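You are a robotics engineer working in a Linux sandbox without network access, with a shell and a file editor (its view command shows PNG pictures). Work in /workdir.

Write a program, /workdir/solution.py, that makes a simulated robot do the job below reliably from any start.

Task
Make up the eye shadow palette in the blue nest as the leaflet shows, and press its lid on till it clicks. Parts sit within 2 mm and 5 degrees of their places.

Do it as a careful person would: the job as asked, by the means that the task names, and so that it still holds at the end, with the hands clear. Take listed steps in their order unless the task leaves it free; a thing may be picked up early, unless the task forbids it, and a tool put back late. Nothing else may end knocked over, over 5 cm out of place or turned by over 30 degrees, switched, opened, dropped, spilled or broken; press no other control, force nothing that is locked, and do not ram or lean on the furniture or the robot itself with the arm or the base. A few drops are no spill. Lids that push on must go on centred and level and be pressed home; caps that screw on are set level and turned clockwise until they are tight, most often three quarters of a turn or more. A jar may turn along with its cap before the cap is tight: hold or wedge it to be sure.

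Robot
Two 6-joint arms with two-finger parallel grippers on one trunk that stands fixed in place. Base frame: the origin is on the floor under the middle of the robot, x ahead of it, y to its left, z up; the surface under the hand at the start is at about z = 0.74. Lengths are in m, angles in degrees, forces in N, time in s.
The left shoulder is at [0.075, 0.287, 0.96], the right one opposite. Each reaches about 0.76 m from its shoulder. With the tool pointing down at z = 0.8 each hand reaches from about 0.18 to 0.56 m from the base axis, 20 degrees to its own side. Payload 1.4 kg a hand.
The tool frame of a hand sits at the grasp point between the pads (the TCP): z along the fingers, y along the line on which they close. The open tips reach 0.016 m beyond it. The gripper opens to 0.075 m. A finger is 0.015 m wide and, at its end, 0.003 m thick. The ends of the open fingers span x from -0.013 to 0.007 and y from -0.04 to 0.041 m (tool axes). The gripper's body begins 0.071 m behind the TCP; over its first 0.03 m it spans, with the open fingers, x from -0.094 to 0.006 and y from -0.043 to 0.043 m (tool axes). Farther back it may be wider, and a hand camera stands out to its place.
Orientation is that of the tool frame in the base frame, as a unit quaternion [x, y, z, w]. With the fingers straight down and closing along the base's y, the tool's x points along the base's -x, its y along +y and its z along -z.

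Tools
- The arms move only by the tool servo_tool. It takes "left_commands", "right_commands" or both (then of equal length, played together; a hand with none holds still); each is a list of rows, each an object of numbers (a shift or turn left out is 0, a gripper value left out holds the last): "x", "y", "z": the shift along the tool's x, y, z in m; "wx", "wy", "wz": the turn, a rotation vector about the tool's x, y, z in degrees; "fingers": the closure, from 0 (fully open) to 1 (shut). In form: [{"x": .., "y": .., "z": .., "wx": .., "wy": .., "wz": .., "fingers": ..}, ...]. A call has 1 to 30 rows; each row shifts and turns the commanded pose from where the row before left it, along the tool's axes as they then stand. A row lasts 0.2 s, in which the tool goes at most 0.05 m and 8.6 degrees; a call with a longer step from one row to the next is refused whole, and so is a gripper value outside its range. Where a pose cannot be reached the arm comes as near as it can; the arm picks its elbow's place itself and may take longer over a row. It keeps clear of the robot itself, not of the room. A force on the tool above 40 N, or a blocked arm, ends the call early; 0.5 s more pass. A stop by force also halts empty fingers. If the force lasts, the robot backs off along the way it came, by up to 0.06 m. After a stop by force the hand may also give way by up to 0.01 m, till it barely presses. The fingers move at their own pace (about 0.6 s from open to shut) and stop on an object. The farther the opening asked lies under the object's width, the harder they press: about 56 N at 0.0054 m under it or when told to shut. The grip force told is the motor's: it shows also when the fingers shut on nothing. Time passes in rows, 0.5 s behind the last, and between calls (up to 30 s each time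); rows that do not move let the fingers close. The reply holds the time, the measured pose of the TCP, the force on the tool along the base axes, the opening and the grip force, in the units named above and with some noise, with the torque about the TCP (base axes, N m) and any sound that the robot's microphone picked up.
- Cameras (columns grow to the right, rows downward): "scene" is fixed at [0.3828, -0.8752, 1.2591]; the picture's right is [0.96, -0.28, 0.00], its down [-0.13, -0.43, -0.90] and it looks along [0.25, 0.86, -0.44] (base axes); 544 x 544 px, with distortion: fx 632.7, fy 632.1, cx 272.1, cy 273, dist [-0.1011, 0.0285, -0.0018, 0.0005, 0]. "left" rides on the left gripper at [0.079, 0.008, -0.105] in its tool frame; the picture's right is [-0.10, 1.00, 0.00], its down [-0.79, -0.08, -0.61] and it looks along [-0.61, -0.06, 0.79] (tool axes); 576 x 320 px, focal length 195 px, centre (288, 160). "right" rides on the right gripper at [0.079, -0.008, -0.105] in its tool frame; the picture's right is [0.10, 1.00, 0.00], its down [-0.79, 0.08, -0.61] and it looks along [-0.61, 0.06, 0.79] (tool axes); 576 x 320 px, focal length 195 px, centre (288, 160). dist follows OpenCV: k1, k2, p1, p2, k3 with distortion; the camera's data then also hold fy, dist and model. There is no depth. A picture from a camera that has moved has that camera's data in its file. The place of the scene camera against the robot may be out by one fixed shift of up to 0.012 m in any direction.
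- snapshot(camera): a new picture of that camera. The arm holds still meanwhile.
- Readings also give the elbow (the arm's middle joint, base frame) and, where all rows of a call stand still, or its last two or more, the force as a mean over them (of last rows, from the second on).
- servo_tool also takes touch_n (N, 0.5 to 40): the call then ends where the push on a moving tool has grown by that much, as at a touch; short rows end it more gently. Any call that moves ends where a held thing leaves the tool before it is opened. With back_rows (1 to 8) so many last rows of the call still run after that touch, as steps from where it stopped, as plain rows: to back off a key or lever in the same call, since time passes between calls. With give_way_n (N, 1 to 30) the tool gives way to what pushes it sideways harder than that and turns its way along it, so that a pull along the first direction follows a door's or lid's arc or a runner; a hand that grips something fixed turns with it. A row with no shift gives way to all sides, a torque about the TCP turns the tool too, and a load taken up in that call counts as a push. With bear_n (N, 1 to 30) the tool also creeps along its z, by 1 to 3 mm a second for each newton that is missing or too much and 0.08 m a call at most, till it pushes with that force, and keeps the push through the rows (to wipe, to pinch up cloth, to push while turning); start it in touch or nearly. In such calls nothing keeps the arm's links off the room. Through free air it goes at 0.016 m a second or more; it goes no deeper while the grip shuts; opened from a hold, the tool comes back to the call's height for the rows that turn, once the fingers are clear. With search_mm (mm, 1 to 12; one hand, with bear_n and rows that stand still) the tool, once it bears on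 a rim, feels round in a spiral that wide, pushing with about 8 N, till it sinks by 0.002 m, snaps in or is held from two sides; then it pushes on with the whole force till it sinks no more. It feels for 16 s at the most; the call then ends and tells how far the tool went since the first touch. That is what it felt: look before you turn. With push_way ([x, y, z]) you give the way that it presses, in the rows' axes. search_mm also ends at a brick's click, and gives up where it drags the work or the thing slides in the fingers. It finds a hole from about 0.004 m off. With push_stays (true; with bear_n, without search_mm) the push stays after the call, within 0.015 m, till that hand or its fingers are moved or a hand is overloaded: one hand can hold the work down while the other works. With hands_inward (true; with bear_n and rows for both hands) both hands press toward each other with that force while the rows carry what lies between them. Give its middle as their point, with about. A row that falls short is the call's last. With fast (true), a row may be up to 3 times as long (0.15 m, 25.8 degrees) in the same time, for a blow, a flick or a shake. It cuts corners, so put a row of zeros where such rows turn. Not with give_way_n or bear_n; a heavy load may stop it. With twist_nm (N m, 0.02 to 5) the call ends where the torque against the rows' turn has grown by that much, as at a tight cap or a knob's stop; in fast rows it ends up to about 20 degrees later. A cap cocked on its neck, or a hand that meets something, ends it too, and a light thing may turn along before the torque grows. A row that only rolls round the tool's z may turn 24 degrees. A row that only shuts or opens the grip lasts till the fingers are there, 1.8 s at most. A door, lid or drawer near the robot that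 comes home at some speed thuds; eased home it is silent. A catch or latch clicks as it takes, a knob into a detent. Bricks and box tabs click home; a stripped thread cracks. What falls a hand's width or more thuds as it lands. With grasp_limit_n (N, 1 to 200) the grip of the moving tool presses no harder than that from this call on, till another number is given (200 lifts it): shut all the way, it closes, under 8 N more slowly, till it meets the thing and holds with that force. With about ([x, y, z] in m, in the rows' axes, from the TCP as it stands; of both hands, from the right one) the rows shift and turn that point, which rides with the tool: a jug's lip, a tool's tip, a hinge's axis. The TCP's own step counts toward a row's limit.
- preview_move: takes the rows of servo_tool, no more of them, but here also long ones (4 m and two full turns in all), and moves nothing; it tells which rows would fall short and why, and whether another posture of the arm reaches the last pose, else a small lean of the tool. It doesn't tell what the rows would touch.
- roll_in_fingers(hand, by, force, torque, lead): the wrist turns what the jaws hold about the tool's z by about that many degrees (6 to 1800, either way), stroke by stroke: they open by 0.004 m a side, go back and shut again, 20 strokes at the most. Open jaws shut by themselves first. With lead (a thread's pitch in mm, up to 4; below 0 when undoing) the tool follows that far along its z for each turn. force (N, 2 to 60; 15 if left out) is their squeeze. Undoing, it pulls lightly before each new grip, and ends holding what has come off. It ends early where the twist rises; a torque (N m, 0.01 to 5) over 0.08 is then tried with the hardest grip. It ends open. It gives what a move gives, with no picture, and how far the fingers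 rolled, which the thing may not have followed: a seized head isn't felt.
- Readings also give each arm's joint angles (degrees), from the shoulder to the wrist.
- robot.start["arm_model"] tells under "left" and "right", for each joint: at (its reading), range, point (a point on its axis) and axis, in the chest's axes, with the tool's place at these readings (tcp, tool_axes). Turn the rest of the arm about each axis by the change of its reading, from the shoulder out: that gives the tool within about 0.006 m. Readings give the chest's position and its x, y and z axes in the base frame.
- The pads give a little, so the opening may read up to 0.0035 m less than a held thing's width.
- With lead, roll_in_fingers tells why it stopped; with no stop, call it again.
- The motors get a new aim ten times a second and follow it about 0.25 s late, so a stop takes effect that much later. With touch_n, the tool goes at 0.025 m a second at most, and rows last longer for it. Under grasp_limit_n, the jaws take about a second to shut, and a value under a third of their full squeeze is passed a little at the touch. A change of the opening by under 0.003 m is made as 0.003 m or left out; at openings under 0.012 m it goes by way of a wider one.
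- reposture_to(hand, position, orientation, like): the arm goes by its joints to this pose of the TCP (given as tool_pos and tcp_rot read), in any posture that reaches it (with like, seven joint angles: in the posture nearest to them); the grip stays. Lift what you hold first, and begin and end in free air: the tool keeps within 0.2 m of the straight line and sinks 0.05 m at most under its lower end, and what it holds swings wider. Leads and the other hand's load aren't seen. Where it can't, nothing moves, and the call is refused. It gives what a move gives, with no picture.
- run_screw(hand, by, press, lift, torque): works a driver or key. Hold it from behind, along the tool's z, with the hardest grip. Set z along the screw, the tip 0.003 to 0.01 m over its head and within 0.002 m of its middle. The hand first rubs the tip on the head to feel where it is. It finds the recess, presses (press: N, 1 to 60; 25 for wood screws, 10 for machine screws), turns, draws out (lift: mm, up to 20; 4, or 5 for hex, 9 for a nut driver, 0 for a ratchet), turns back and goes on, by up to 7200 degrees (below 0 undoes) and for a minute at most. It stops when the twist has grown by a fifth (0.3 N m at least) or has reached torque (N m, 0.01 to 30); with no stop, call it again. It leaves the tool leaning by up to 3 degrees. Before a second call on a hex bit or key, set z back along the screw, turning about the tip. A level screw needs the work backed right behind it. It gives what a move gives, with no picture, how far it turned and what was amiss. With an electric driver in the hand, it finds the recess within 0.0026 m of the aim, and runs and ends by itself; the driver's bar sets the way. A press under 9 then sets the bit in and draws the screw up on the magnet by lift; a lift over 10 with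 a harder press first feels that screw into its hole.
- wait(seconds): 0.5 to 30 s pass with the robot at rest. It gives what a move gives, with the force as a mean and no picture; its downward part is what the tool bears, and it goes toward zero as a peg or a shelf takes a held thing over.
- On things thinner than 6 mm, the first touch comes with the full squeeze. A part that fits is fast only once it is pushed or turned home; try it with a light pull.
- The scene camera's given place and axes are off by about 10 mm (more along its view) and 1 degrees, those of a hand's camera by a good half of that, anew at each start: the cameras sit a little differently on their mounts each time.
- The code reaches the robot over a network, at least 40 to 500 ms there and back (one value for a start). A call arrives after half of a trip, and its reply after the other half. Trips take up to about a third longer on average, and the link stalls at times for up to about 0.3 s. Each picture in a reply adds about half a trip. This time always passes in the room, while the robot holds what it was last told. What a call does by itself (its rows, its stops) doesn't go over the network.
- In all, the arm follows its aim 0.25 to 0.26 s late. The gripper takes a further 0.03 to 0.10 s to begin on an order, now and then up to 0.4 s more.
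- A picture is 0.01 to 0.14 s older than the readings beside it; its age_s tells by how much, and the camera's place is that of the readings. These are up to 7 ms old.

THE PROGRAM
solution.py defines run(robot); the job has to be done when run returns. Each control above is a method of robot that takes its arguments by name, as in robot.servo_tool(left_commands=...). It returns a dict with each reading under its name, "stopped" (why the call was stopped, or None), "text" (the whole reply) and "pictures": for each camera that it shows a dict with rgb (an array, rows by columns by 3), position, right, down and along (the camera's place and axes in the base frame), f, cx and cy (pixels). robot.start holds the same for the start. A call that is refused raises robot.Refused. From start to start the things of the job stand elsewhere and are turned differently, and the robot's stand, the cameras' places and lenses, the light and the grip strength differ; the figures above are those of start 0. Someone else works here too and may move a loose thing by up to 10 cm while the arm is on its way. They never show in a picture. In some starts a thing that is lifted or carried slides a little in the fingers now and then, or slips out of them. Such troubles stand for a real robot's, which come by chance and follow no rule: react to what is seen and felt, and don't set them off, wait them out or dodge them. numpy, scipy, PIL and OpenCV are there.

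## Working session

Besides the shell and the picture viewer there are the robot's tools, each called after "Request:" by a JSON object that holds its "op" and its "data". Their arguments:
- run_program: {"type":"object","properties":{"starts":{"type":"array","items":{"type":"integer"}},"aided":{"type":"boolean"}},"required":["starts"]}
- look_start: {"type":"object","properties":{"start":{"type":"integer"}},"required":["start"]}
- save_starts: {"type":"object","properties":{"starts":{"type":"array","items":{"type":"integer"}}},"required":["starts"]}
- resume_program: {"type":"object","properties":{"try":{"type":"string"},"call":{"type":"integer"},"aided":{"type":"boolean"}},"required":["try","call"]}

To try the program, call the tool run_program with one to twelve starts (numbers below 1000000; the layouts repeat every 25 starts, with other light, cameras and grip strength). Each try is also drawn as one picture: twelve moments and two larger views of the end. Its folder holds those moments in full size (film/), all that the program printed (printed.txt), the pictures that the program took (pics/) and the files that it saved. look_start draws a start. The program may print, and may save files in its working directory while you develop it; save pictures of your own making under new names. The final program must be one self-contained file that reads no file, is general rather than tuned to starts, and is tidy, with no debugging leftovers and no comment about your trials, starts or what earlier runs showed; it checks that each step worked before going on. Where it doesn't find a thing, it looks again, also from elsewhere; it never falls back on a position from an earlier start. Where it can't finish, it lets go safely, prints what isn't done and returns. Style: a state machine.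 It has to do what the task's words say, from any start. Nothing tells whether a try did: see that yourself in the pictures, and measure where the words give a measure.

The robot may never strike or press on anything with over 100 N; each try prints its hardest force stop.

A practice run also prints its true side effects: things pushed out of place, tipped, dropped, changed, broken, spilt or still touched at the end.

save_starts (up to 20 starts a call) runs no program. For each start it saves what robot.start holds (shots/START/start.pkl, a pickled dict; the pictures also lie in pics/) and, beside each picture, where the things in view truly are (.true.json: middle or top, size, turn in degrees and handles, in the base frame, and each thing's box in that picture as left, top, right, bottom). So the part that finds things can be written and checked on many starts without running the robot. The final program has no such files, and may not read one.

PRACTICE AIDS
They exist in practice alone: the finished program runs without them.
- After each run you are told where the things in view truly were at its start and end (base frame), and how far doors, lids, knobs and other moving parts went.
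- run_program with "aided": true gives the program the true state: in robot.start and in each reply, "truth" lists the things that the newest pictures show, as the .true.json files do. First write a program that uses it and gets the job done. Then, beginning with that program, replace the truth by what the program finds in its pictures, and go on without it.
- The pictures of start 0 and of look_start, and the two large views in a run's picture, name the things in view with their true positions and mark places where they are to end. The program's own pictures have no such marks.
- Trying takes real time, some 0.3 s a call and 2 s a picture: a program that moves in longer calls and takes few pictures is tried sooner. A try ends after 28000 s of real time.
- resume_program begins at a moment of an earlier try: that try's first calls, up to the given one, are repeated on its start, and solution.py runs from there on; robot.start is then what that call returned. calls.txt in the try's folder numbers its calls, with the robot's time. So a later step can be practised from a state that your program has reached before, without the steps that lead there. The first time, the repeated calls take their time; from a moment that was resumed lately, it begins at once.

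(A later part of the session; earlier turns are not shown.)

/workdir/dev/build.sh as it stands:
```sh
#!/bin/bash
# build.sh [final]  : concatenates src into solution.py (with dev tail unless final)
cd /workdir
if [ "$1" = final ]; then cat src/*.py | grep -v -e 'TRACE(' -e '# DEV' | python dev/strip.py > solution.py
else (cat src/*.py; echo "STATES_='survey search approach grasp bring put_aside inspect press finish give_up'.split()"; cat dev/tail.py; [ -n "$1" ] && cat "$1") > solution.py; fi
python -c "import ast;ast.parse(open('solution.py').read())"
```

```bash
            arm.travel(tool, opening=None if arm.load else WIDEST)
        return tool is not None and (arm.calibrated or arm.calibrate(arm.look()))

    def outline_of(self, name, margin=0):
        return carry(self.world.pose(name), rectangle(KINDS[name].length + 2 * margin, KINDS[name].width + 2 * margin))

    def missing(self, name):
        """Gives up what is known of a thing's place, and goes on to look for it."""
        if self.world.knows(name):
            self.whereabouts[name] = self.world.pose(name)[:2, 3]
        self.sight.lose(name)
        self.wanted = name
        return self.search

    def take_stock(self, wanted):
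        """Brings what is known up to date with the hand's picture; gives the places that look like the wanted thing."""
        world, arm = self.world, self.arm
        view, seen = self.sight.observe(arm)
        for name in set(world.poses) - world.nested - seen:
            T = inv(arm.camera) @ world.pose(name)
            if norm(T[:3, 3]) < 350 and in_frame(view, T, name):
                self.sight.lose(name)
        unknown = [name for name in KINDS if name not in world.poses and not (arm.load and arm.load.name == name)]
        return {name: self.sight.discover(arm, view, name) for name in unknown}[wanted]

    def at_part(self, height):
        """The tool pose this high over the planned grip."""
        return shift(z=height) @ levelled(self.world.pose(self.part)) @ self.plan.grip.tool

    def seats(self):
        return [levelled(self.world.seat(self.part)) @ rz(turn) for turn in KINDS[self.part].turns]

    def free_spots(self):
        """Poses on the bare table at which the part can be put down."""
        world, kind = self.world, KINDS[self.part]
        taken = self.trays + [self.outline_of(name, 8) for name in KINDS if world.knows(name) and name != self.part]
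        places = itertools.product(range(440, 270, -32), range(-360, 361, 60), range(0, 360, 30))
        spots = (flat(x, y, TABLE + kind.height, yaw) for x, y, yaw in places)
        room = rectangle(kind.length + 50, kind.width + 50)
        return [spot for spot in spots if not any(overlap(carry(spot, room), other) for other in taken)]

    def over_seat(self, height, aside=(0, 0, 0)):
        """The tool pose that holds the part's foot this high over the rim of its seat."""
        x, y, yaw = self.lead + aside
        seat = levelled(self.world.seat(self.part)) @ flat(x, y, KINDS[self.part].sink + height, yaw)
        return seat @ rz(self.turn) @ inv(self.arm.load.T)

    def held_off_seat(self):
        return self.world.off_seat(self.part, self.arm.tool @ self.arm.load.T)

    def correct_aim(self, aside=(0, 0, 0)):
        """Learns from where the held part has come down."""
        off = self.held_off_seat()
        self.landings += 1
        miss = np.array([off[0, 3], off[1, 3], yaw_of(off)]) - aside
        self.lead = np.clip(self.lead - max(1 / (self.landings + 0.3), 0.35) * miss, -5, 5)

    def is_seated(self, name):
        kind = KINDS[name]
        off = self.world.off_seat(name, self.world.pose(name))
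        print("  lies ", name, to_vector(off))  # DEV
        height = off[2, 3] if kind.small else carry(off, kind.corners[:4])[:, 2].max()
        return np.abs(off[:2, 3]).max() < 2.2 and abs(yaw_of(off)) < 5 and height < (3.2 if name == "lid" else 0.45 * kind.sink)

    def watch(self, needed=("nest",)):
        """Looks at the held part and the nest; gives the state that deals with it if either is gone."""
        arm, span = self.arm, self.plan.grip.span
        seen = self.sight.observe(arm, ["nest"] + self.done)[1]
        if (self.part not in seen or arm.opening < span - 3) and not arm.grips(span):
            print(f"The {self.part} left the fingers.")
            self.whereabouts[self.part], arm.load = arm.tool[:2, 3], None
            self.let_go(10)
            return self.choose
        return next((self.missing(name) for name in needed if name not in seen), None)

    def let_go(self, wider):
        arm = self.arm
        arm.set_fingers(arm.opening + wider)
        arm.load = None
        arm.go(shift(z=14) @ arm.tool, shift(z=35) @ arm.tool)

    # ------------------------------------------------------------ states

    def survey(self):
        """Finds the nest and, by what lies on them, the two trays; lets each hand see the nest."""
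        world = self.world
        for name in ("nest", "insert", "applicator"):
            if not world.knows(name):
                return self.missing(name)
        for arm in sorted(self.arms, key=lambda arm: arm is not self.arm):
            if self.look_at(self.outline_of("nest"), 220, [arm]) and "nest" not in self.sight.observe(arm)[1]:
                return self.missing("nest")
        for name, beyond in (("insert", 0), ("applicator", 80)):
            T = levelled(world.pose(name))
            self.trays.append(carry(T, rectangle(240, 280, y=beyond * np.sign(T[0, 1]))))
        return self.choose

    def search(self):
        """Looks for the wanted thing from one place after another, and closer at what is like it."""
        name, world = self.wanted, self.world
        self.count_try("find what is needed for", 12)
        start, kind, tried = self.whereabouts[name], KINDS[name], []
        for x, y in [start] + sorted(LOOKOUTS, key=lambda spot: norm(np.subtract(spot, start))):
            if not self.look_at(rectangle(200, 200, x, y, 760), 290):
                continue
            for place in self.take_stock(name)[:2]:
                if world.knows(name) or any(norm((place - other)[:2, 3]) < 15 for other in tried):
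                    continue
                tried.append(place)
                if self.look_at(carry(place, rectangle(kind.length + 40, kind.width + 40)), 170):
                    self.take_stock(name)
            if world.knows(name):
                return self.bring if self.arm.load else self.choose if self.trays else self.survey
        raise Stuck(f"the {name} is nowhere to be seen")

    def choose(self):
        """Picks the next part, and the hand and grip that carry it to its seat or to a place for a new grip."""
        world = self.world
        self.part = part = next((name for name in PARTS if name not in self.done), None)
        if part is None:
            return self.press
        for name in ("nest", part):
            if not world.knows(name):
                return self.missing(name)
        self.count_try("reach", 12)
        if part not in world.nested and norm(world.off_seat(part, world.pose(part))[:3, 3]) < 6:
            return self.inspect
        picks = holds(self.arms, part, [levelled(world.pose(part))])
        self.plan, self.direct = best_carry([pick for pick in picks if abs(pick.grip.cant) <= 6], self.seats()), True
        if self.plan.cost > DETOUR_COST:
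            detour = best_detour(picks, holds(self.arms, part, self.seats()), self.free_spots())
            if detour.cost + DETOUR_COST * (1 + self.tries[part, "put aside"]) < self.plan.cost:
                self.plan, self.direct = detour, False
        if self.plan is NO_PLAN:
            return self.missing(part)
        print("  plan", self.plan.arm.side, round(self.plan.cost), self.direct, self.plan.grip.key, self.plan.goal[:2, 3])  # DEV
        return self.approach

    def approach(self):
        """Lowers the open fingers round the part, by sight."""
        part, arm = self.part, self.plan.arm
        self.take_over(arm)
        arm.travel(self.at_part(42), opening=min(self.plan.grip.span + 10, WIDEST))
        for height in (20, 12):
            if part not in self.sight.observe(arm)[1]:
                return self.missing(part)
            arm.lower(self.at_part(height))
        self.rise = 0.5
        on_nest = overlap(self.outline_of(part), self.outline_of("nest"))
        return self.feel if KINDS[part].thin and not on_nest else self.centre

    def feel(self):
        """Lowers the fingertips onto the floor beside a thin part, to know how deep they will grip it."""
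        part, arm = self.part, self.arm
        if part not in self.sight.observe(arm)[1]:
            return self.missing(part)
        on_stand = self.world.pose(part)[2, 3] > KINDS[part].stand - 5
        arm.land(self.at_part(0), OVERTRAVEL + (11 if on_stand else 3))
        if self.sight.felt_floor(arm, part):
            return self.centre
        arm.go(self.at_part(30))
        return self.missing(part)

    def centre(self):
        """Corrects the open fingers' place until they stand evenly round the part, at the right depth."""
        arm = self.arm
        for patience in np.arange(1, 2.5, 0.2):
            arm.lower(self.at_part(self.rise))
            if self.part not in self.sight.observe(arm)[1]:
                return self.missing(self.part)
            target = self.at_part(self.rise) @ TIP
            error, too_high = gap(target, arm.tool @ TIP), (arm.tool @ TIP - target)[2, 3]
            print("  off", error, round(too_high, 1))  # DEV
            if abs(error[0]) < 2.5 * patience and abs(error[1]) < 1.5 * patience and abs(too_high) < patience:
                return self.grasp
        arm.go(self.at_part(30))
        return self.choose

    def grasp(self):
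        """Shuts the fingers, checks the grip's width and depth, and lifts the part straight up."""
        arm, part, span = self.arm, self.part, self.plan.grip.span
        self.count_try("grip", 14)
        arm.set_fingers(span - PINCH)
        print("  width", round(arm.opening, 1), arm.reply[arm.side + "_grasp_force"])  # DEV
        if not arm.grips(span):
            self.let_go(14)
            return self.missing(part)
        arm.go(shift(z=-OVERTRAVEL) @ arm.tool, step=3)
        too_high = (arm.tool @ TIP - self.at_part(0) @ TIP)[2, 3]
        print("  rise", round(too_high, 1))  # DEV
        if abs(too_high) > (1.3 if KINDS[part].thin else 2.0):
            arm.go(arm.tool)
            arm.set_fingers(span + 10)
            self.rise = np.clip(self.rise - 0.5 * too_high, -1.5, 2)
            return self.centre
        lying = inv(arm.tool) @ self.world.pose(part)
        lying[1, 3] = 0
        self.sight.lose(part)
        arm.load = Load(part, lying)
        arm.go(shift(z=16) @ arm.tool, shift(z=34) @ arm.tool)
        return self.watch(needed=()) or (self.bring if self.direct else self.put_aside)

    def put_aside(self):
        """Sets the part down on the table, where it can be taken with a grip that reaches its seat."""
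        arm = self.arm
        self.count_try("put aside", 5)
        held = self.plan._replace(cost=0.0, grip=self.plan.grip._replace(tool=inv(arm.load.T)))
        spot = best_detour([held], holds(self.arms, self.part, self.seats()), self.free_spots()).goal
        if spot is None:
            raise Stuck(f"the seat of the {self.part} is out of reach")
        print("  spot", spot[:2, 3], round(yaw_of(spot)))  # DEV
        return self.set_down(spot) or self.choose

    def set_down(self, spot):
        arm = self.arm
        arm.travel(shift(z=30) @ spot @ inv(arm.load.T), step=22)
        trouble = self.watch(needed=())
        if trouble:
            return trouble
        tool = spot @ inv(arm.load.T)
        arm.land(shift(z=max(TABLE - arm.lowest_tip(tool), 0)) @ tool)
        self.world.put(self.part, spot @ shift(*gap(spot, arm.tool @ arm.load.T)[:2]), spread(3, 3, 1, 1, 1, 3))
        self.let_go(12)
        self.sight.observe(arm)

    def bring(self):
        """Carries the part over its seat."""
        arm, kind = self.arm, KINDS[self.part]
        self.lead, self.landings = np.zeros(3), 0
        tools = {turn: self.world.seat(self.part) @ rz(turn) @ inv(arm.load.T) for turn in kind.turns}
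        room = {turn: min(leeway(arm.joints(tool)), trunk_gap(tool) / 2 + 3) for turn, tool in tools.items()}
        self.turn = max(room, key=room.get)
        if room[self.turn] < 2:
            return self.put_aside
        arm.travel(self.over_seat(30), step=22)
        arm.clicked = False
        trouble = self.watch()
        if trouble:
            return trouble
        print("  in hand", to_vector(arm.load.T @ self.plan.grip.tool))  # DEV
        arm.lower(self.over_seat(10, ON_BORDER if kind.small else (0, 0, 0)))
        return self.watch() or (self.gauge if kind.small else self.insert)

    def gauge(self):
        """Rests a pan on the border beside its well, which tells exactly how far down it is held."""
        arm, kind = self.arm, KINDS[self.part]
        arm.land(self.over_seat(0, ON_BORDER), 7)
        trouble = self.watch()
        if trouble:
            return trouble
        print("  gauge", to_vector(self.held_off_seat()))  # DEV
        arm.load.move_along_ray(arm.tool, arm.mount, self.held_off_seat()[2, 3] - kind.sink)
        self.correct_aim(ON_BORDER)
        return self.insert

    def insert(self):
        """Lowers the part into its seat; if it stays on the rim, corrects the aim for another try."""
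        arm, kind = self.arm, KINDS[self.part]
        self.count_try("seat", 45)
        arm.land(self.over_seat(0), kind.sink + 3.5)
        self.world.loosen("nest", NUDGED)
        trouble = self.watch()
        if trouble:
            return trouble
        off = self.held_off_seat()
        print("  down ", to_vector(off), carry(off, kind.corners[:4])[:, 2].max().round(1), self.lead)  # DEV
        stop = max(0, kind.sink - kind.height + (arm.tool @ arm.load.T)[2, 3] - arm.lowest_tip(arm.tool))
        if carry(off, kind.corners[:4])[:, 2].max() < (kind.sink + stop) / 2 + 0.3:
            self.let_go(4)
            return self.inspect
        self.correct_aim()
        return self.insert if self.landings < 14 else self.put_aside

    def inspect(self):
        """Checks that the part lies in its seat, if in doubt from more sides; before the lid, checks all again."""
        world, arm = self.world, self.arm
        thorough = self.part == "applicator" or world.knows(self.part)
        names = [name for name in self.done if KINDS[name].thin and self.part == "applicator"] + [self.part]
        for name in names:
            world.put(name, world.seat(name), LET_GO, nested=True)
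        seen = collections.Counter(self.sight.observe(arm)[1])
        for _ in range(3):
            if all(seen[name] > thorough and self.is_seated(name) for name in names):
                break
            if self.look_at(np.vstack([self.outline_of(name, 12) for name in names]), 150, [arm], anew=True):
                seen.update(self.sight.observe(arm)[1])
        self.done = [name for name in self.done if name not in names]
        for name in names:
            if not seen[name]:
                self.whereabouts[name] = world.pose(name)[:2, 3]
                self.sight.lose(name)
            elif self.is_seated(name):
                self.done.append(name)
                if name != "lid":
                    world.pin(name, world.seat(name), SEATED)
        return self.choose

    def press(self):
        """Presses on the middle of the lid with shut fingers until it clicks."""
        world = self.world
        self.count_try("press", 4)
        tools = (rz(heading) @ DOWN @ ry(-lean) @ inv(TIP) for heading in range(0, 360, 30) for lean in (0, 8, 16))
        options = [(arm, tool) for tool in tools for arm in self.arms]
        top = levelled(world.pose("lid"))
        arm, tool = min(options, key=lambda o: strain(o[0], top @ o[1]) + tilt_of(o[1] @ DOWN) ** 2 / 20 + 3 * (o[0] is not self.arm))
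        self.take_over(arm)
        arm.travel(shift(z=25) @ top @ tool, opening=15)
        if "nest" not in self.sight.observe(arm)[1]:
            return self.missing("nest")
        arm.land(levelled(world.pose("lid")) @ tool)
        arm.press_till_click()
        self.sight.observe(arm)  # DEV
        self.is_seated("lid")  # DEV
        return self.finish if any(arm.clicked for arm in self.arms) else self.press

    def give_up(self):
        """Puts down what is held, and tells what is left undone."""
        arm = self.arm
        if arm and arm.load:
            spot = min(self.free_spots(), key=lambda T: strain(arm, T @ inv(arm.load.T)))
            self.set_down(spot)
        print("Not done:", ", ".join([name for name in PARTS if name not in self.done] + ["pressing the lid on"]))
        return self.finish

    def finish(self):
        """Takes both hands out of the way."""
        self.take_over(None)


def run(robot):
    job = Job(robot)
    state = job.survey
    while state:
        try:
            state = state()
        except (Stuck, robot.Refused) as reason:
            print("Stopped:", reason)
            state = None if state in (job.give_up, job.finish) else job.give_up
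E
sed -i "s/STATES_='[^']*'/STATES_='survey search approach grasp bring put_aside inspect press finish give_up'/" dev/build.sh
python - <<'E'
p='/workdir/dev/tail.py';s=open(p).read()
s=s.replace("if 'sound' in line.lower() or 'heard' in line.lower(): print('   SOUND', _N[0], line)","if 'sound' in line.lower() or 'heard' in line.lower() or 'short' in line: print('   SOUND', _N[0], line[:300])")
open(p,'w').write(s)
E
cat > dev/reach3.py <<'E'
from reach1 import *
exec(open('/workdir/dev/fake.py').read())
for s in range(25):
    o,pans=things(s);N=o['nest'];line=f'{s:2d} nest {N[0,3]:.0f} {N[1,3]:.0f} {yaw_of(N):.0f}:'
    J=Job(Fake(s));W=J.world;W.put('nest',N,np.eye(6))
    for name, beyond in (("insert", 0), ("applicator", 80)):
        T=o[name];J.trays.append(carry(T, rectangle(240, 280, y=beyond * np.sign(T[0, 1]))))
    pans=sorted(pans,key=lambda T:-T[0,3]);t0=time.time()
    for k,name in enumerate(PARTS):
        T=pans[(k-2)%3] if KINDS[name].small else o.get(name)
        W.put(name,T,np.eye(6));r=J.choose()
        if r.__name__!='approach': line+=f' {name[:3]} NONE'
        else:
            line+=f' {name[:3]}{J.plan.cost:.0f}'
            if not J.direct: line+=f'@{J.plan.goal[0,3]:.0f},{J.plan.goal[1,3]:.0f}'
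            if J.plan.grip.cant: line+=f'c{J.plan.grip.cant}'
        W.put(name,W.seat(name),np.eye(6),True);J.done.append(name)
    sys.stdout.write(line+' %.0fs\n'%(time.time()-t0))
E
cat > dev/fake.py <<'E'
def print(*a): pass
class Fake:
    def __init__(s,n): s.start=pickle.load(open(f'/workdir/shots/{n}/start.pkl','rb'))
E
cd dev && python reach3.py
```

```text
  plan left 0 True (0, 0, 0, 14) [449.66  24.16]
  plan left 0 True (0, 0, 0, 14) [449.66  24.16]
  plan right 19 True (90, 28, 0, 0) [387.81   2.99]
  plan right 14 True (90, 22, 0, 0) [411.38  13.98]
  plan right 14 True (90, 22, 0, 0) [434.94  24.96]
  plan right 19 True (90, 28, 0, 0) [458.51  35.95]
  plan right 15 False (90, 22, 0, 0) [408. 120.]
  plan right 15 False (90, 22, 0, 0) [408. 120.]
  plan right 1 True (0, 8, 0, 0) [456.28   9.98]
  plan left 5 True (0, 0, -2, 14) [449.66  24.16]
 0 nest 453 17 25: cas0 ins0 cre19 pin14 gol14 bro19 pur15@408,120 gre15@408,120 app1 lid5c-2 0s
  plan left 0 True (180, 0, 0, 14) [415.05  -1.92]
  plan left 0 False (180, 0, 0, 14) [312. 180.]
  plan right 13 True (90, 22, 0, 0) [378.59  52.34]
  plan right 7 True (0, -8, 0, 0) [395.31  32.42]
  plan right 4 True (0, -8, 0, 0) [412.02  12.5 ]
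  plan right 13 True (90, 22, 0, 0) [428.73  -7.41]
  plan right 7 True (0, -8, 0, 0) [445.44 -27.33]
  plan right 4 True (0, -8, 0, 0) [462.16 -47.25]
  plan right 0 True (180, 0, 0, 0) [403.06 -11.98]
  plan left 37 True (180, 28, 6, 14) [415.05  -1.92]
 1 nest 409 -7 -50: cas0 ins0@312,180 cre13 pin7 gol4 bro13 pur7 gre4 app0 lid37c6 1s
  plan left 0 True (180, 0, 0, 14) [404.73  36.36]
  plan left 14 True (180, 0, 0, 14) [404.73  36.36]
  plan right 13 True (90, 22, 0, 0) [425.04  98.49]
  plan right 9 True (90, 16, 0, 0) [419.63  73.06]
  plan right 12 True (90, 16, 0, 0) [414.23  47.63]
  plan right 13 True (90, 22, 0, 0) [408.82  22.2 ]
  plan right 9 True (90, 16, 0, 0) [403.42  -3.24]
  plan right 12 True (90, 16, 0, 0) [398.01 -28.67]
  plan right 0 True (0, 0, 0, 0) [389.42  39.61]
  plan left 26 True (180, 28, 2, 22) [404.73  36.36]
 2 nest 397 38 -102: cas0 ins14 cre13 pin9 gol12 bro13 pur9 gre12 app0 lid26c2 0s
  plan left 0 True (0, 0, 0, 14) [433.04 -20.82]
  plan left 0 True (0, 0, 0, 14) [433.04 -20.82]
  plan right 13 True (90, 22, 0, 0) [385.15 -65.31]
  plan right 13 True (90, 22, 0, 0) [402.21 -45.69]
  plan right 13 True (90, 22, 0, 0) [419.26 -26.07]
  plan right 13 True (90, 22, 0, 0) [436.32  -6.45]
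  plan right 13 True (90, 22, 0, 0) [453.38  13.18]
  plan right 14 True (90, 22, 0, 0) [470.44  32.8 ]
  plan right 0 True (0, 0, 0, 0) [444.85 -31.08]
  plan left 1 True (180, 0, 0, 14) [433.04 -20.82]
 3 nest 439 -26 49: cas0 ins0 cre13 pin13 gol13 bro13 pur13 gre14 app0 lid1 0s
  plan left 1 True (0, 8, 0, 14) [ 384.69 -100.87]
  plan left 6 True (180, 8, 0, 14) [ 384.69 -100.87]
  plan right 19 True (90, 28, 0, 0) [ 450.05 -102.13]
  plan right 13 True (90, 22, 0, 0) [ 424.15 -104.39]
  plan right 8 True (90, 16, 0, 0) [ 398.24 -106.66]
  plan right 19 True (90, 28, 0, 0) [ 372.34 -108.93]
  plan right 13 True (90, 22, 0, 0) [ 346.44 -111.19]
  plan right 8 True (90, 16, 0, 0) [ 320.54 -113.46]
  plan right 0 True (0, 0, 0, 0) [383.32 -85.28]
  plan left 33 True (0, 22, -6, 14) [ 384.69 -100.87]
 4 nest 384 -93 -175: cas1 ins6 cre19 pin13 gol8 bro19 pur13 gre8 app0 lid33c-6 1s
  plan left 0 True (0, 0, 0, 14) [413.29  15.98]
  plan left 0 True (0, 0, 0, 14) [413.29  15.98]
  plan right 13 True (90, 22, 0, 0) [352.64  -8.4 ]
  plan right 8 True (90, 16, 0, 0) [375.59   3.8 ]
  plan right 8 True (90, 16, 0, 0) [398.55  16.01]
  plan right 13 True (90, 22, 0, 0) [421.51  28.21]
  plan right 8 True (90, 16, 0, 0) [444.46  40.42]
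  plan right 8 False (90, 16, 0, 0) [408. 120.]
  plan right 0 True (0, 0, 0, 0) [420.64   2.16]
  plan left 21 True (0, 0, -6, 14) [413.29  15.98]
 5 nest 417 9 28: cas0 ins0 cre13 pin8 gol8 bro13 pur8 gre8@408,120 app0 lid21c-6 1s
  plan left 2 True (180, 8, 0, 14) [436.75 -68.69]
  plan left 1 False (180, 8, 0, 14) [312. 120.]
  plan right 13 True (90, 22, 0, 0) [389.03 -24.02]
  plan right 13 True (90, 22, 0, 0) [409.79 -39.67]
  plan right 19 True (90, 28, 0, 0) [430.55 -55.32]
  plan right 13 True (90, 22, 0, 0) [451.32 -70.96]
  plan right 13 True (90, 22, 0, 0) [472.08 -86.61]
  plan right 19 True (90, 28, 0, 0) [ 492.85 -102.26]
  plan right 0 True (0, 0, 0, 0) [427.34 -81.19]
  plan left 62 False (180, 28, 10, 14) [ 312. -180.]
 6 nest 432 -75 -37: cas2 ins1@312,120 cre13 pin13 gol19 bro13 pur13 gre19 app0 lid62@312,-180c10 1s
  plan left 3 True (180, -8, 0, 14) [481.07 -39.77]
  plan left 5 True (0, -8, 0, 14) [481.07 -39.77]
  plan right 26 False (90, 22, 0, 0) [408.  60.]
  plan right 19 False (90, 22, 0, 0) [408.  60.]
  plan right 21 True (90, 28, 0, 0) [495.79 -39.03]
  plan right 16 True (90, 22, 0, 0) [473.51 -52.42]
  plan right 14 True (90, 22, 0, 0) [451.22 -65.82]
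  plan right 19 True (90, 28, 0, 0) [428.93 -79.21]
  plan right 1 True (0, 8, 0, 0) [473.01 -26.36]
  plan left 14 True (0, -8, -2, 14) [481.07 -39.77]
 7 nest 477 -33 -149: cas3 ins5 cre26@408,60 pin19@408,60 gol21 bro16 pur14 gre19 app1 lid14c-2 1s
  plan left 0 True (0, 0, 0, 14) [444.79  86.78]
  plan left 0 True (180, 0, 0, 14) [444.79  86.78]
  plan right 13 True (90, 22, 0, 0) [501.34  54.  ]
  plan right 13 True (90, 22, 0, 0) [477.59  64.57]
  plan right 13 True (90, 22, 0, 0) [453.84  75.15]
  plan right 13 True (90, 22, 0, 0) [430.08  85.72]
  plan right 13 True (90, 22, 0, 0) [406.33  96.3 ]
  plan right 13 True (90, 22, 0, 0) [382.58 106.87]
  plan right 0 False (0, 0, 0, 0) [440. -60.]
  plan left 78 False (0, 0, -14, 14) [ 344. -120.]
 8 nest 448 94 156: cas0 ins0 cre13 pin13 gol13 bro13 pur13 gre13 app0@440,-60 lid78@344,-120c-14 1s
  plan left 8 True (0, 16, 0, 22) [ 466.04 -100.18]
  plan left 0 False (0, 0, 0, 14) [ 312. -120.]
  plan right 13 True (90, 22, 0, 0) [ 503.44 -153.8 ]
  plan right 13 True (90, 22, 0, 0) [ 486.38 -134.18]
  plan right 16 True (90, 22, 0, 0) [ 469.32 -114.55]
  plan right 13 True (90, 22, 0, 0) [452.26 -94.93]
  plan right 13 True (90, 22, 0, 0) [435.21 -75.31]
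  plan right 16 True (90, 22, 0, 0) [418.15 -55.69]
  plan right 0 True (0, 0, 0, 0) [477.85 -89.92]
  plan left 8 True (0, 16, 0, 22) [ 466.04 -100.18]
 9 nest 472 -95 131: cas8 ins0@312,-120 cre13 pin13 gol16 bro13 pur13 gre16 app0 lid8 0s
  plan left 0 True (0, 0, 0, 14) [418.29 -13.13]
  plan left 0 True (0, 0, 0, 14) [418.29 -13.13]
  plan right 19 True (90, 28, 0, 0) [374.63  35.53]
  plan right 17 True (90, 22, 0, 0) [393.95  18.13]
  plan right 19 True (90, 28, 0, 0) [413.28   0.73]
  plan right 19 True (90, 28, 0, 0) [432.6  -16.66]
  plan right 17 True (90, 22, 0, 0) [451.92 -34.06]
  plan right 19 True (90, 28, 0, 0) [471.24 -51.46]
  plan right 0 True (0, 0, 0, 0) [407.81 -24.76]
  plan left 1 True (0, 8, 0, 14) [418.29 -13.13]
10 nest 413 -19 -42: cas0 ins0 cre19 pin17 gol19 bro19 pur17 gre19 app0 lid1 0s
  plan left 0 True (180, 0, 0, 14) [422.17  89.09]
  plan left 0 True (180, 0, 0, 14) [422.17  89.09]
  plan right 13 True (90, 22, 0, 0) [475.65  51.5 ]
  plan right 8 True (90, 16, 0, 0) [452.91  64.1 ]
  plan right 8 True (90, 16, 0, 0) [430.17  76.71]
  plan right 13 True (90, 22, 0, 0) [407.43  89.31]
  plan right 8 True (90, 16, 0, 0) [384.69 101.92]
  plan right 8 True (90, 16, 0, 0) [361.95 114.52]
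  plan right 0 False (0, 0, 0, 0) [408. -60.]
  plan left 38 True (180, 28, 6, 14) [422.17  89.09]
11 nest 426 96 151: cas0 ins0 cre13 pin8 gol8 bro13 pur8 gre8 app0@408,-60 lid38c6 1s
  plan left 6 True (180, -8, 0, 14) [443.73 -90.91]
  plan left 6 True (0, -8, 0, 14) [443.73 -90.91]
  plan right 19 True (90, 28, 0, 0) [ 411.93 -148.03]
  plan right 13 True (90, 22, 0, 0) [ 422.09 -124.1 ]
  plan right 8 True (90, 16, 0, 0) [ 432.25 -100.16]
  plan right 19 True (90, 28, 0, 0) [442.41 -76.23]
  plan right 13 True (90, 22, 0, 0) [452.57 -52.3 ]
  plan right 8 True (90, 16, 0, 0) [462.73 -28.36]
  plan right 0 True (0, 0, 0, 0) [458.13 -97.03]
  plan left 75 False (0, -8, -12, 14) [344.   0.]
12 nest 451 -94 67: cas6 ins6 cre19 pin13 gol8 bro19 pur13 gre8 app0 lid75@344,0c-12 1s
  plan left 0 True (180, 0, 0, 14) [404.18   3.04]
  plan left 0 True (0, 0, 0, 14) [404.18   3.04]
  plan right 6 True (0, 16, 0, 0) [457.8   40.44]
  plan right 2 True (0, 8, 0, 0) [438.18  23.38]
  plan right 1 True (0, 0, 0, 0) [418.55   6.32]
  plan right 1 True (180, 0, 0, 0) [398.93 -10.74]
  plan right 0 True (180, 0, 0, 0) [379.31 -27.79]
  plan right 0 True (0, 0, 0, 0) [359.69 -44.85]
  plan right 0 True (0, 0, 0, 0) [393.92  14.85]
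  plan left 6 True (0, -8, -2, 14) [404.18   3.04]
13 nest 399 9 -139: cas0 ins0 cre6 pin2 gol1 bro1 pur0 gre0 app0 lid6c-2 0s
  plan left 0 True (0, 0, 0, 14) [424.41  65.04]
  plan left 0 True (0, 0, 0, 14) [424.41  65.04]
  plan right 13 True (90, 22, 0, 0) [363.34  41.72]
  plan right 13 True (90, 22, 0, 0) [386.51  53.53]
  plan right 13 True (90, 22, 0, 0) [409.68  65.33]
  plan right 13 True (90, 22, 0, 0) [432.84  77.13]
  plan right 13 False (90, 22, 0, 0) [376. 180.]
  plan right 13 False (90, 22, 0, 0) [376. 180.]
  plan right 1 True (0, 8, 0, 0) [431.52  51.09]
  plan left 77 False (180, 0, 14, 14) [344. 240.]
14 nest 428 58 27: cas0 ins0 cre13 pin13 gol13 bro13 pur13@376,180 gre13@376,180 app1 lid77@344,240c14 1s
  plan left 0 True (180, 0, 0, 14) [486.27  46.91]
  plan left 0 True (180, 0, 0, 14) [486.27  46.91]
  plan right 13 False (90, 22, 0, 0) [376. 120.]
  plan right 13 False (90, 22, 0, 0) [376. 120.]
  plan right 26 True (90, 34, 0, 0) [497.75  56.16]
  plan right 13 True (90, 22, 0, 0) [487.59  32.23]
  plan right 13 True (90, 22, 0, 0) [477.43   8.3 ]
  plan right 13 True (90, 22, 0, 0) [467.27 -15.64]
  plan right 5 True (180, 16, 0, 0) [471.87  53.03]
  plan left 14 True (0, -8, -4, 14) [486.27  46.91]
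15 nest 479 50 -113: cas0 ins0 cre13@376,120 pin13@376,120 gol26 bro13 pur13 gre13 app5 lid14c-4 1s
  plan left 0 True (180, 0, 0, 14) [460.32  21.49]
  plan left 0 True (180, 0, 0, 14) [460.32  21.49]
  plan right 16 True (90, 22, 0, 0) [410.17 -20.44]
  plan right 15 True (90, 22, 0, 0) [428.23  -1.74]
  plan right 19 True (90, 28, 0, 0) [446.29  16.96]
  plan right 20 True (90, 22, 0, 0) [464.35  35.67]
  plan right 15 False (90, 22, 0, 0) [408. 120.]
  plan right 19 False (90, 28, 0, 0) [408. 120.]
  plan right 5 True (0, 16, 0, 0) [471.57  10.62]
  plan left 44 True (180, 34, 6, 14) [460.32  21.49]
16 nest 466 16 46: cas0 ins0 cre16 pin15 gol19 bro20 pur15@408,120 gre19@408,120 app5 lid44c6 1s
  plan left 0 True (0, 0, 0, 14) [447.34  53.16]
  plan left 0 True (0, 0, 0, 14) [447.34  53.16]
  plan right 13 True (90, 22, 0, 0) [391.37  86.93]
  plan right 13 True (90, 22, 0, 0) [414.93  75.94]
  plan right 13 True (90, 22, 0, 0) [438.49  64.95]
  plan right 13 True (90, 22, 0, 0) [462.06  53.96]
  plan right 13 True (90, 22, 0, 0) [485.62  42.98]
  plan right 13 True (90, 22, 0, 0) [509.19  31.99]
  plan right 1 True (0, 8, 0, 0) [440.72  38.98]
  plan left 6 True (180, 0, 2, 14) [447.34  53.16]
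17 nest 444 46 -25: cas0 ins0 cre13 pin13 gol13 bro13 pur13 gre13 app1 lid6c2 0s
  plan left 0 True (180, 0, 0, 14) [456.89  10.59]
  plan left 0 False (180, 0, 0, 14) [312. 120.]
  plan right 13 True (90, 22, 0, 0) [467.23  75.13]
  plan right 11 True (90, 16, 0, 0) [465.87  49.17]
  plan right 8 True (90, 16, 0, 0) [464.51  23.2 ]
  plan right 13 True (90, 22, 0, 0) [463.15  -2.76]
  plan right 11 True (90, 16, 0, 0) [461.79 -28.72]
  plan right 8 True (90, 16, 0, 0) [460.43 -54.69]
  plan right 1 True (180, 8, 0, 0) [441.26  11.41]
  plan left 15 True (180, 22, 2, 14) [456.89  10.59]
18 nest 449 11 -93: cas0 ins0@312,120 cre13 pin11 gol8 bro13 pur11 gre8 app1 lid15c2 1s
  plan left 0 True (180, 0, 0, 14) [415.04  47.37]
  plan left 1 True (180, 8, 0, 14) [415.04  47.37]
  plan right 19 True (90, 28, 0, 0) [479.63  57.48]
  plan right 13 True (90, 22, 0, 0) [454.51  50.75]
  plan right 13 True (90, 22, 0, 0) [429.4   44.02]
  plan right 13 True (90, 22, 0, 0) [404.29  37.29]
  plan right 13 True (90, 22, 0, 0) [379.17  30.56]
  plan right 13 True (90, 22, 0, 0) [354.06  23.83]
  plan right 1 True (0, 8, 0, 0) [410.99  62.49]
  plan left 19 True (180, 28, 0, 22) [415.04  47.37]
19 nest 413 55 -165: cas0 ins1 cre19 pin13 gol13 bro13 pur13 gre13 app1 lid19 1s
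  plan left 0 True (0, 0, 0, 14) [417.91 -50.73]
  plan left 0 True (0, 0, 0, 14) [417.91 -50.73]
  plan right 1 True (180, -8, 0, 0) [355.36 -69.73]
  plan right 8 True (180, -8, 0, 0) [379.3  -59.57]
  plan right 0 True (180, 0, 0, 0) [403.23 -49.41]
  plan right 2 True (180, 0, 0, 0) [427.16 -39.25]
  plan right 11 True (90, 16, 0, 0) [451.1  -29.09]
  plan right 2 True (0, 8, 0, 0) [475.03 -18.93]
  plan right 0 True (0, 0, 0, 0) [424.03 -65.13]
  plan left 33 True (180, -8, 6, 14) [417.91 -50.73]
20 nest 421 -58 23: cas0 ins0 cre1 pin8 gol0 bro2 pur11 gre2 app0 lid33c6 1s
  plan left 0 True (0, 0, 0, 14) [427.41  17.04]
  plan left 0 True (0, 0, 0, 14) [427.41  17.04]
  plan right 13 True (90, 22, 0, 0) [366.34  -6.28]
  plan right 1 True (0, 0, 0, 0) [389.51   5.53]
  plan right 1 True (0, 0, 0, 0) [412.68  17.33]
  plan right 13 True (90, 22, 0, 0) [435.84  29.13]
  plan right 7 True (180, 16, 0, 0) [459.01  40.94]
  plan right 8 True (180, 16, 0, 0) [482.17  52.74]
  plan right 1 True (180, 8, 0, 0) [434.52   3.09]
  plan left 12 True (0, 0, -4, 14) [427.41  17.04]
21 nest 431 10 27: cas0 ins0 cre13 pin1 gol1 bro13 pur7 gre8 app1 lid12c-4 0s
  plan left 0 True (0, 0, 0, 14) [384.14 -22.1 ]
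  plan left 0 True (0, 0, 0, 14) [384.14 -22.1 ]
  plan right 9 True (90, 16, 0, 0) [319.27 -14.02]
  plan right 8 True (90, 16, 0, 0) [345.27 -14.47]
  plan right 10 True (90, 16, 0, 0) [371.26 -14.93]
  plan right 9 True (90, 16, 0, 0) [397.26 -15.38]
  plan right 8 True (90, 16, 0, 0) [423.25 -15.83]
  plan right 10 True (90, 16, 0, 0) [449.25 -16.29]
  plan right 0 True (0, 0, 0, 0) [383.86 -37.75]
  plan left 22 True (180, -8, 6, 14) [384.14 -22.1 ]
22 nest 384 -30 -1: cas0 ins0 cre9 pin8 gol10 bro9 pur8 gre10 app0 lid22c6 1s
  plan left 5 True (0, -8, 0, 14) [452.14 -60.77]
  plan left 6 True (180, -8, 0, 14) [452.14 -60.77]
  plan right 13 True (90, 22, 0, 0) [396.64 -95.32]
  plan right 8 True (90, 16, 0, 0) [417.13 -79.31]
  plan right 8 True (90, 16, 0, 0) [437.61 -63.3 ]
  plan right 13 True (90, 22, 0, 0) [458.1  -47.29]
  plan right 8 True (90, 16, 0, 0) [478.59 -31.29]
  plan right 12 True (90, 16, 0, 0) [499.08 -15.28]
  plan right 0 True (0, 0, 0, 0) [461.77 -73.11]
  plan left 46 False (180, -8, 10, 14) [376.  60.]
23 nest 457 -67 38: cas5 ins6 cre13 pin8 gol8 bro13 pur8 gre12 app0 lid46@376,60c10 0s
  plan left 0 True (180, 0, 0, 14) [398.21  60.22]
  plan left 1 False (180, 8, 0, 14) [ 312. -120.]
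  plan right 1 True (0, 0, 0, 0) [341.66  93.  ]
  plan right 0 True (0, 0, 0, 0) [365.41  82.43]
  plan right 0 True (180, 0, 0, 0) [389.16  71.85]
  plan right 2 True (0, -8, 0, 0) [412.92  61.28]
  plan right 2 True (180, 8, 0, 0) [436.67  50.7 ]
  plan right 5 True (0, 16, 0, 0) [460.42  40.13]
  plan right 0 True (0, 0, 0, 0) [391.85  45.92]
  plan left 42 True (180, 28, 6, 22) [398.21  60.22]
24 nest 395 53 -24: cas0 ins1@312,-120 cre1 pin0 gol0 bro2 pur2 gre5 app0 lid42c6 1s
```

```bash
cd /workdir && sed -i 's/^def print(\*a): pass/import builtins; builtins.print=lambda *a:None/' dev/fake.py && dev/build.sh
```

```text
(no output)
```

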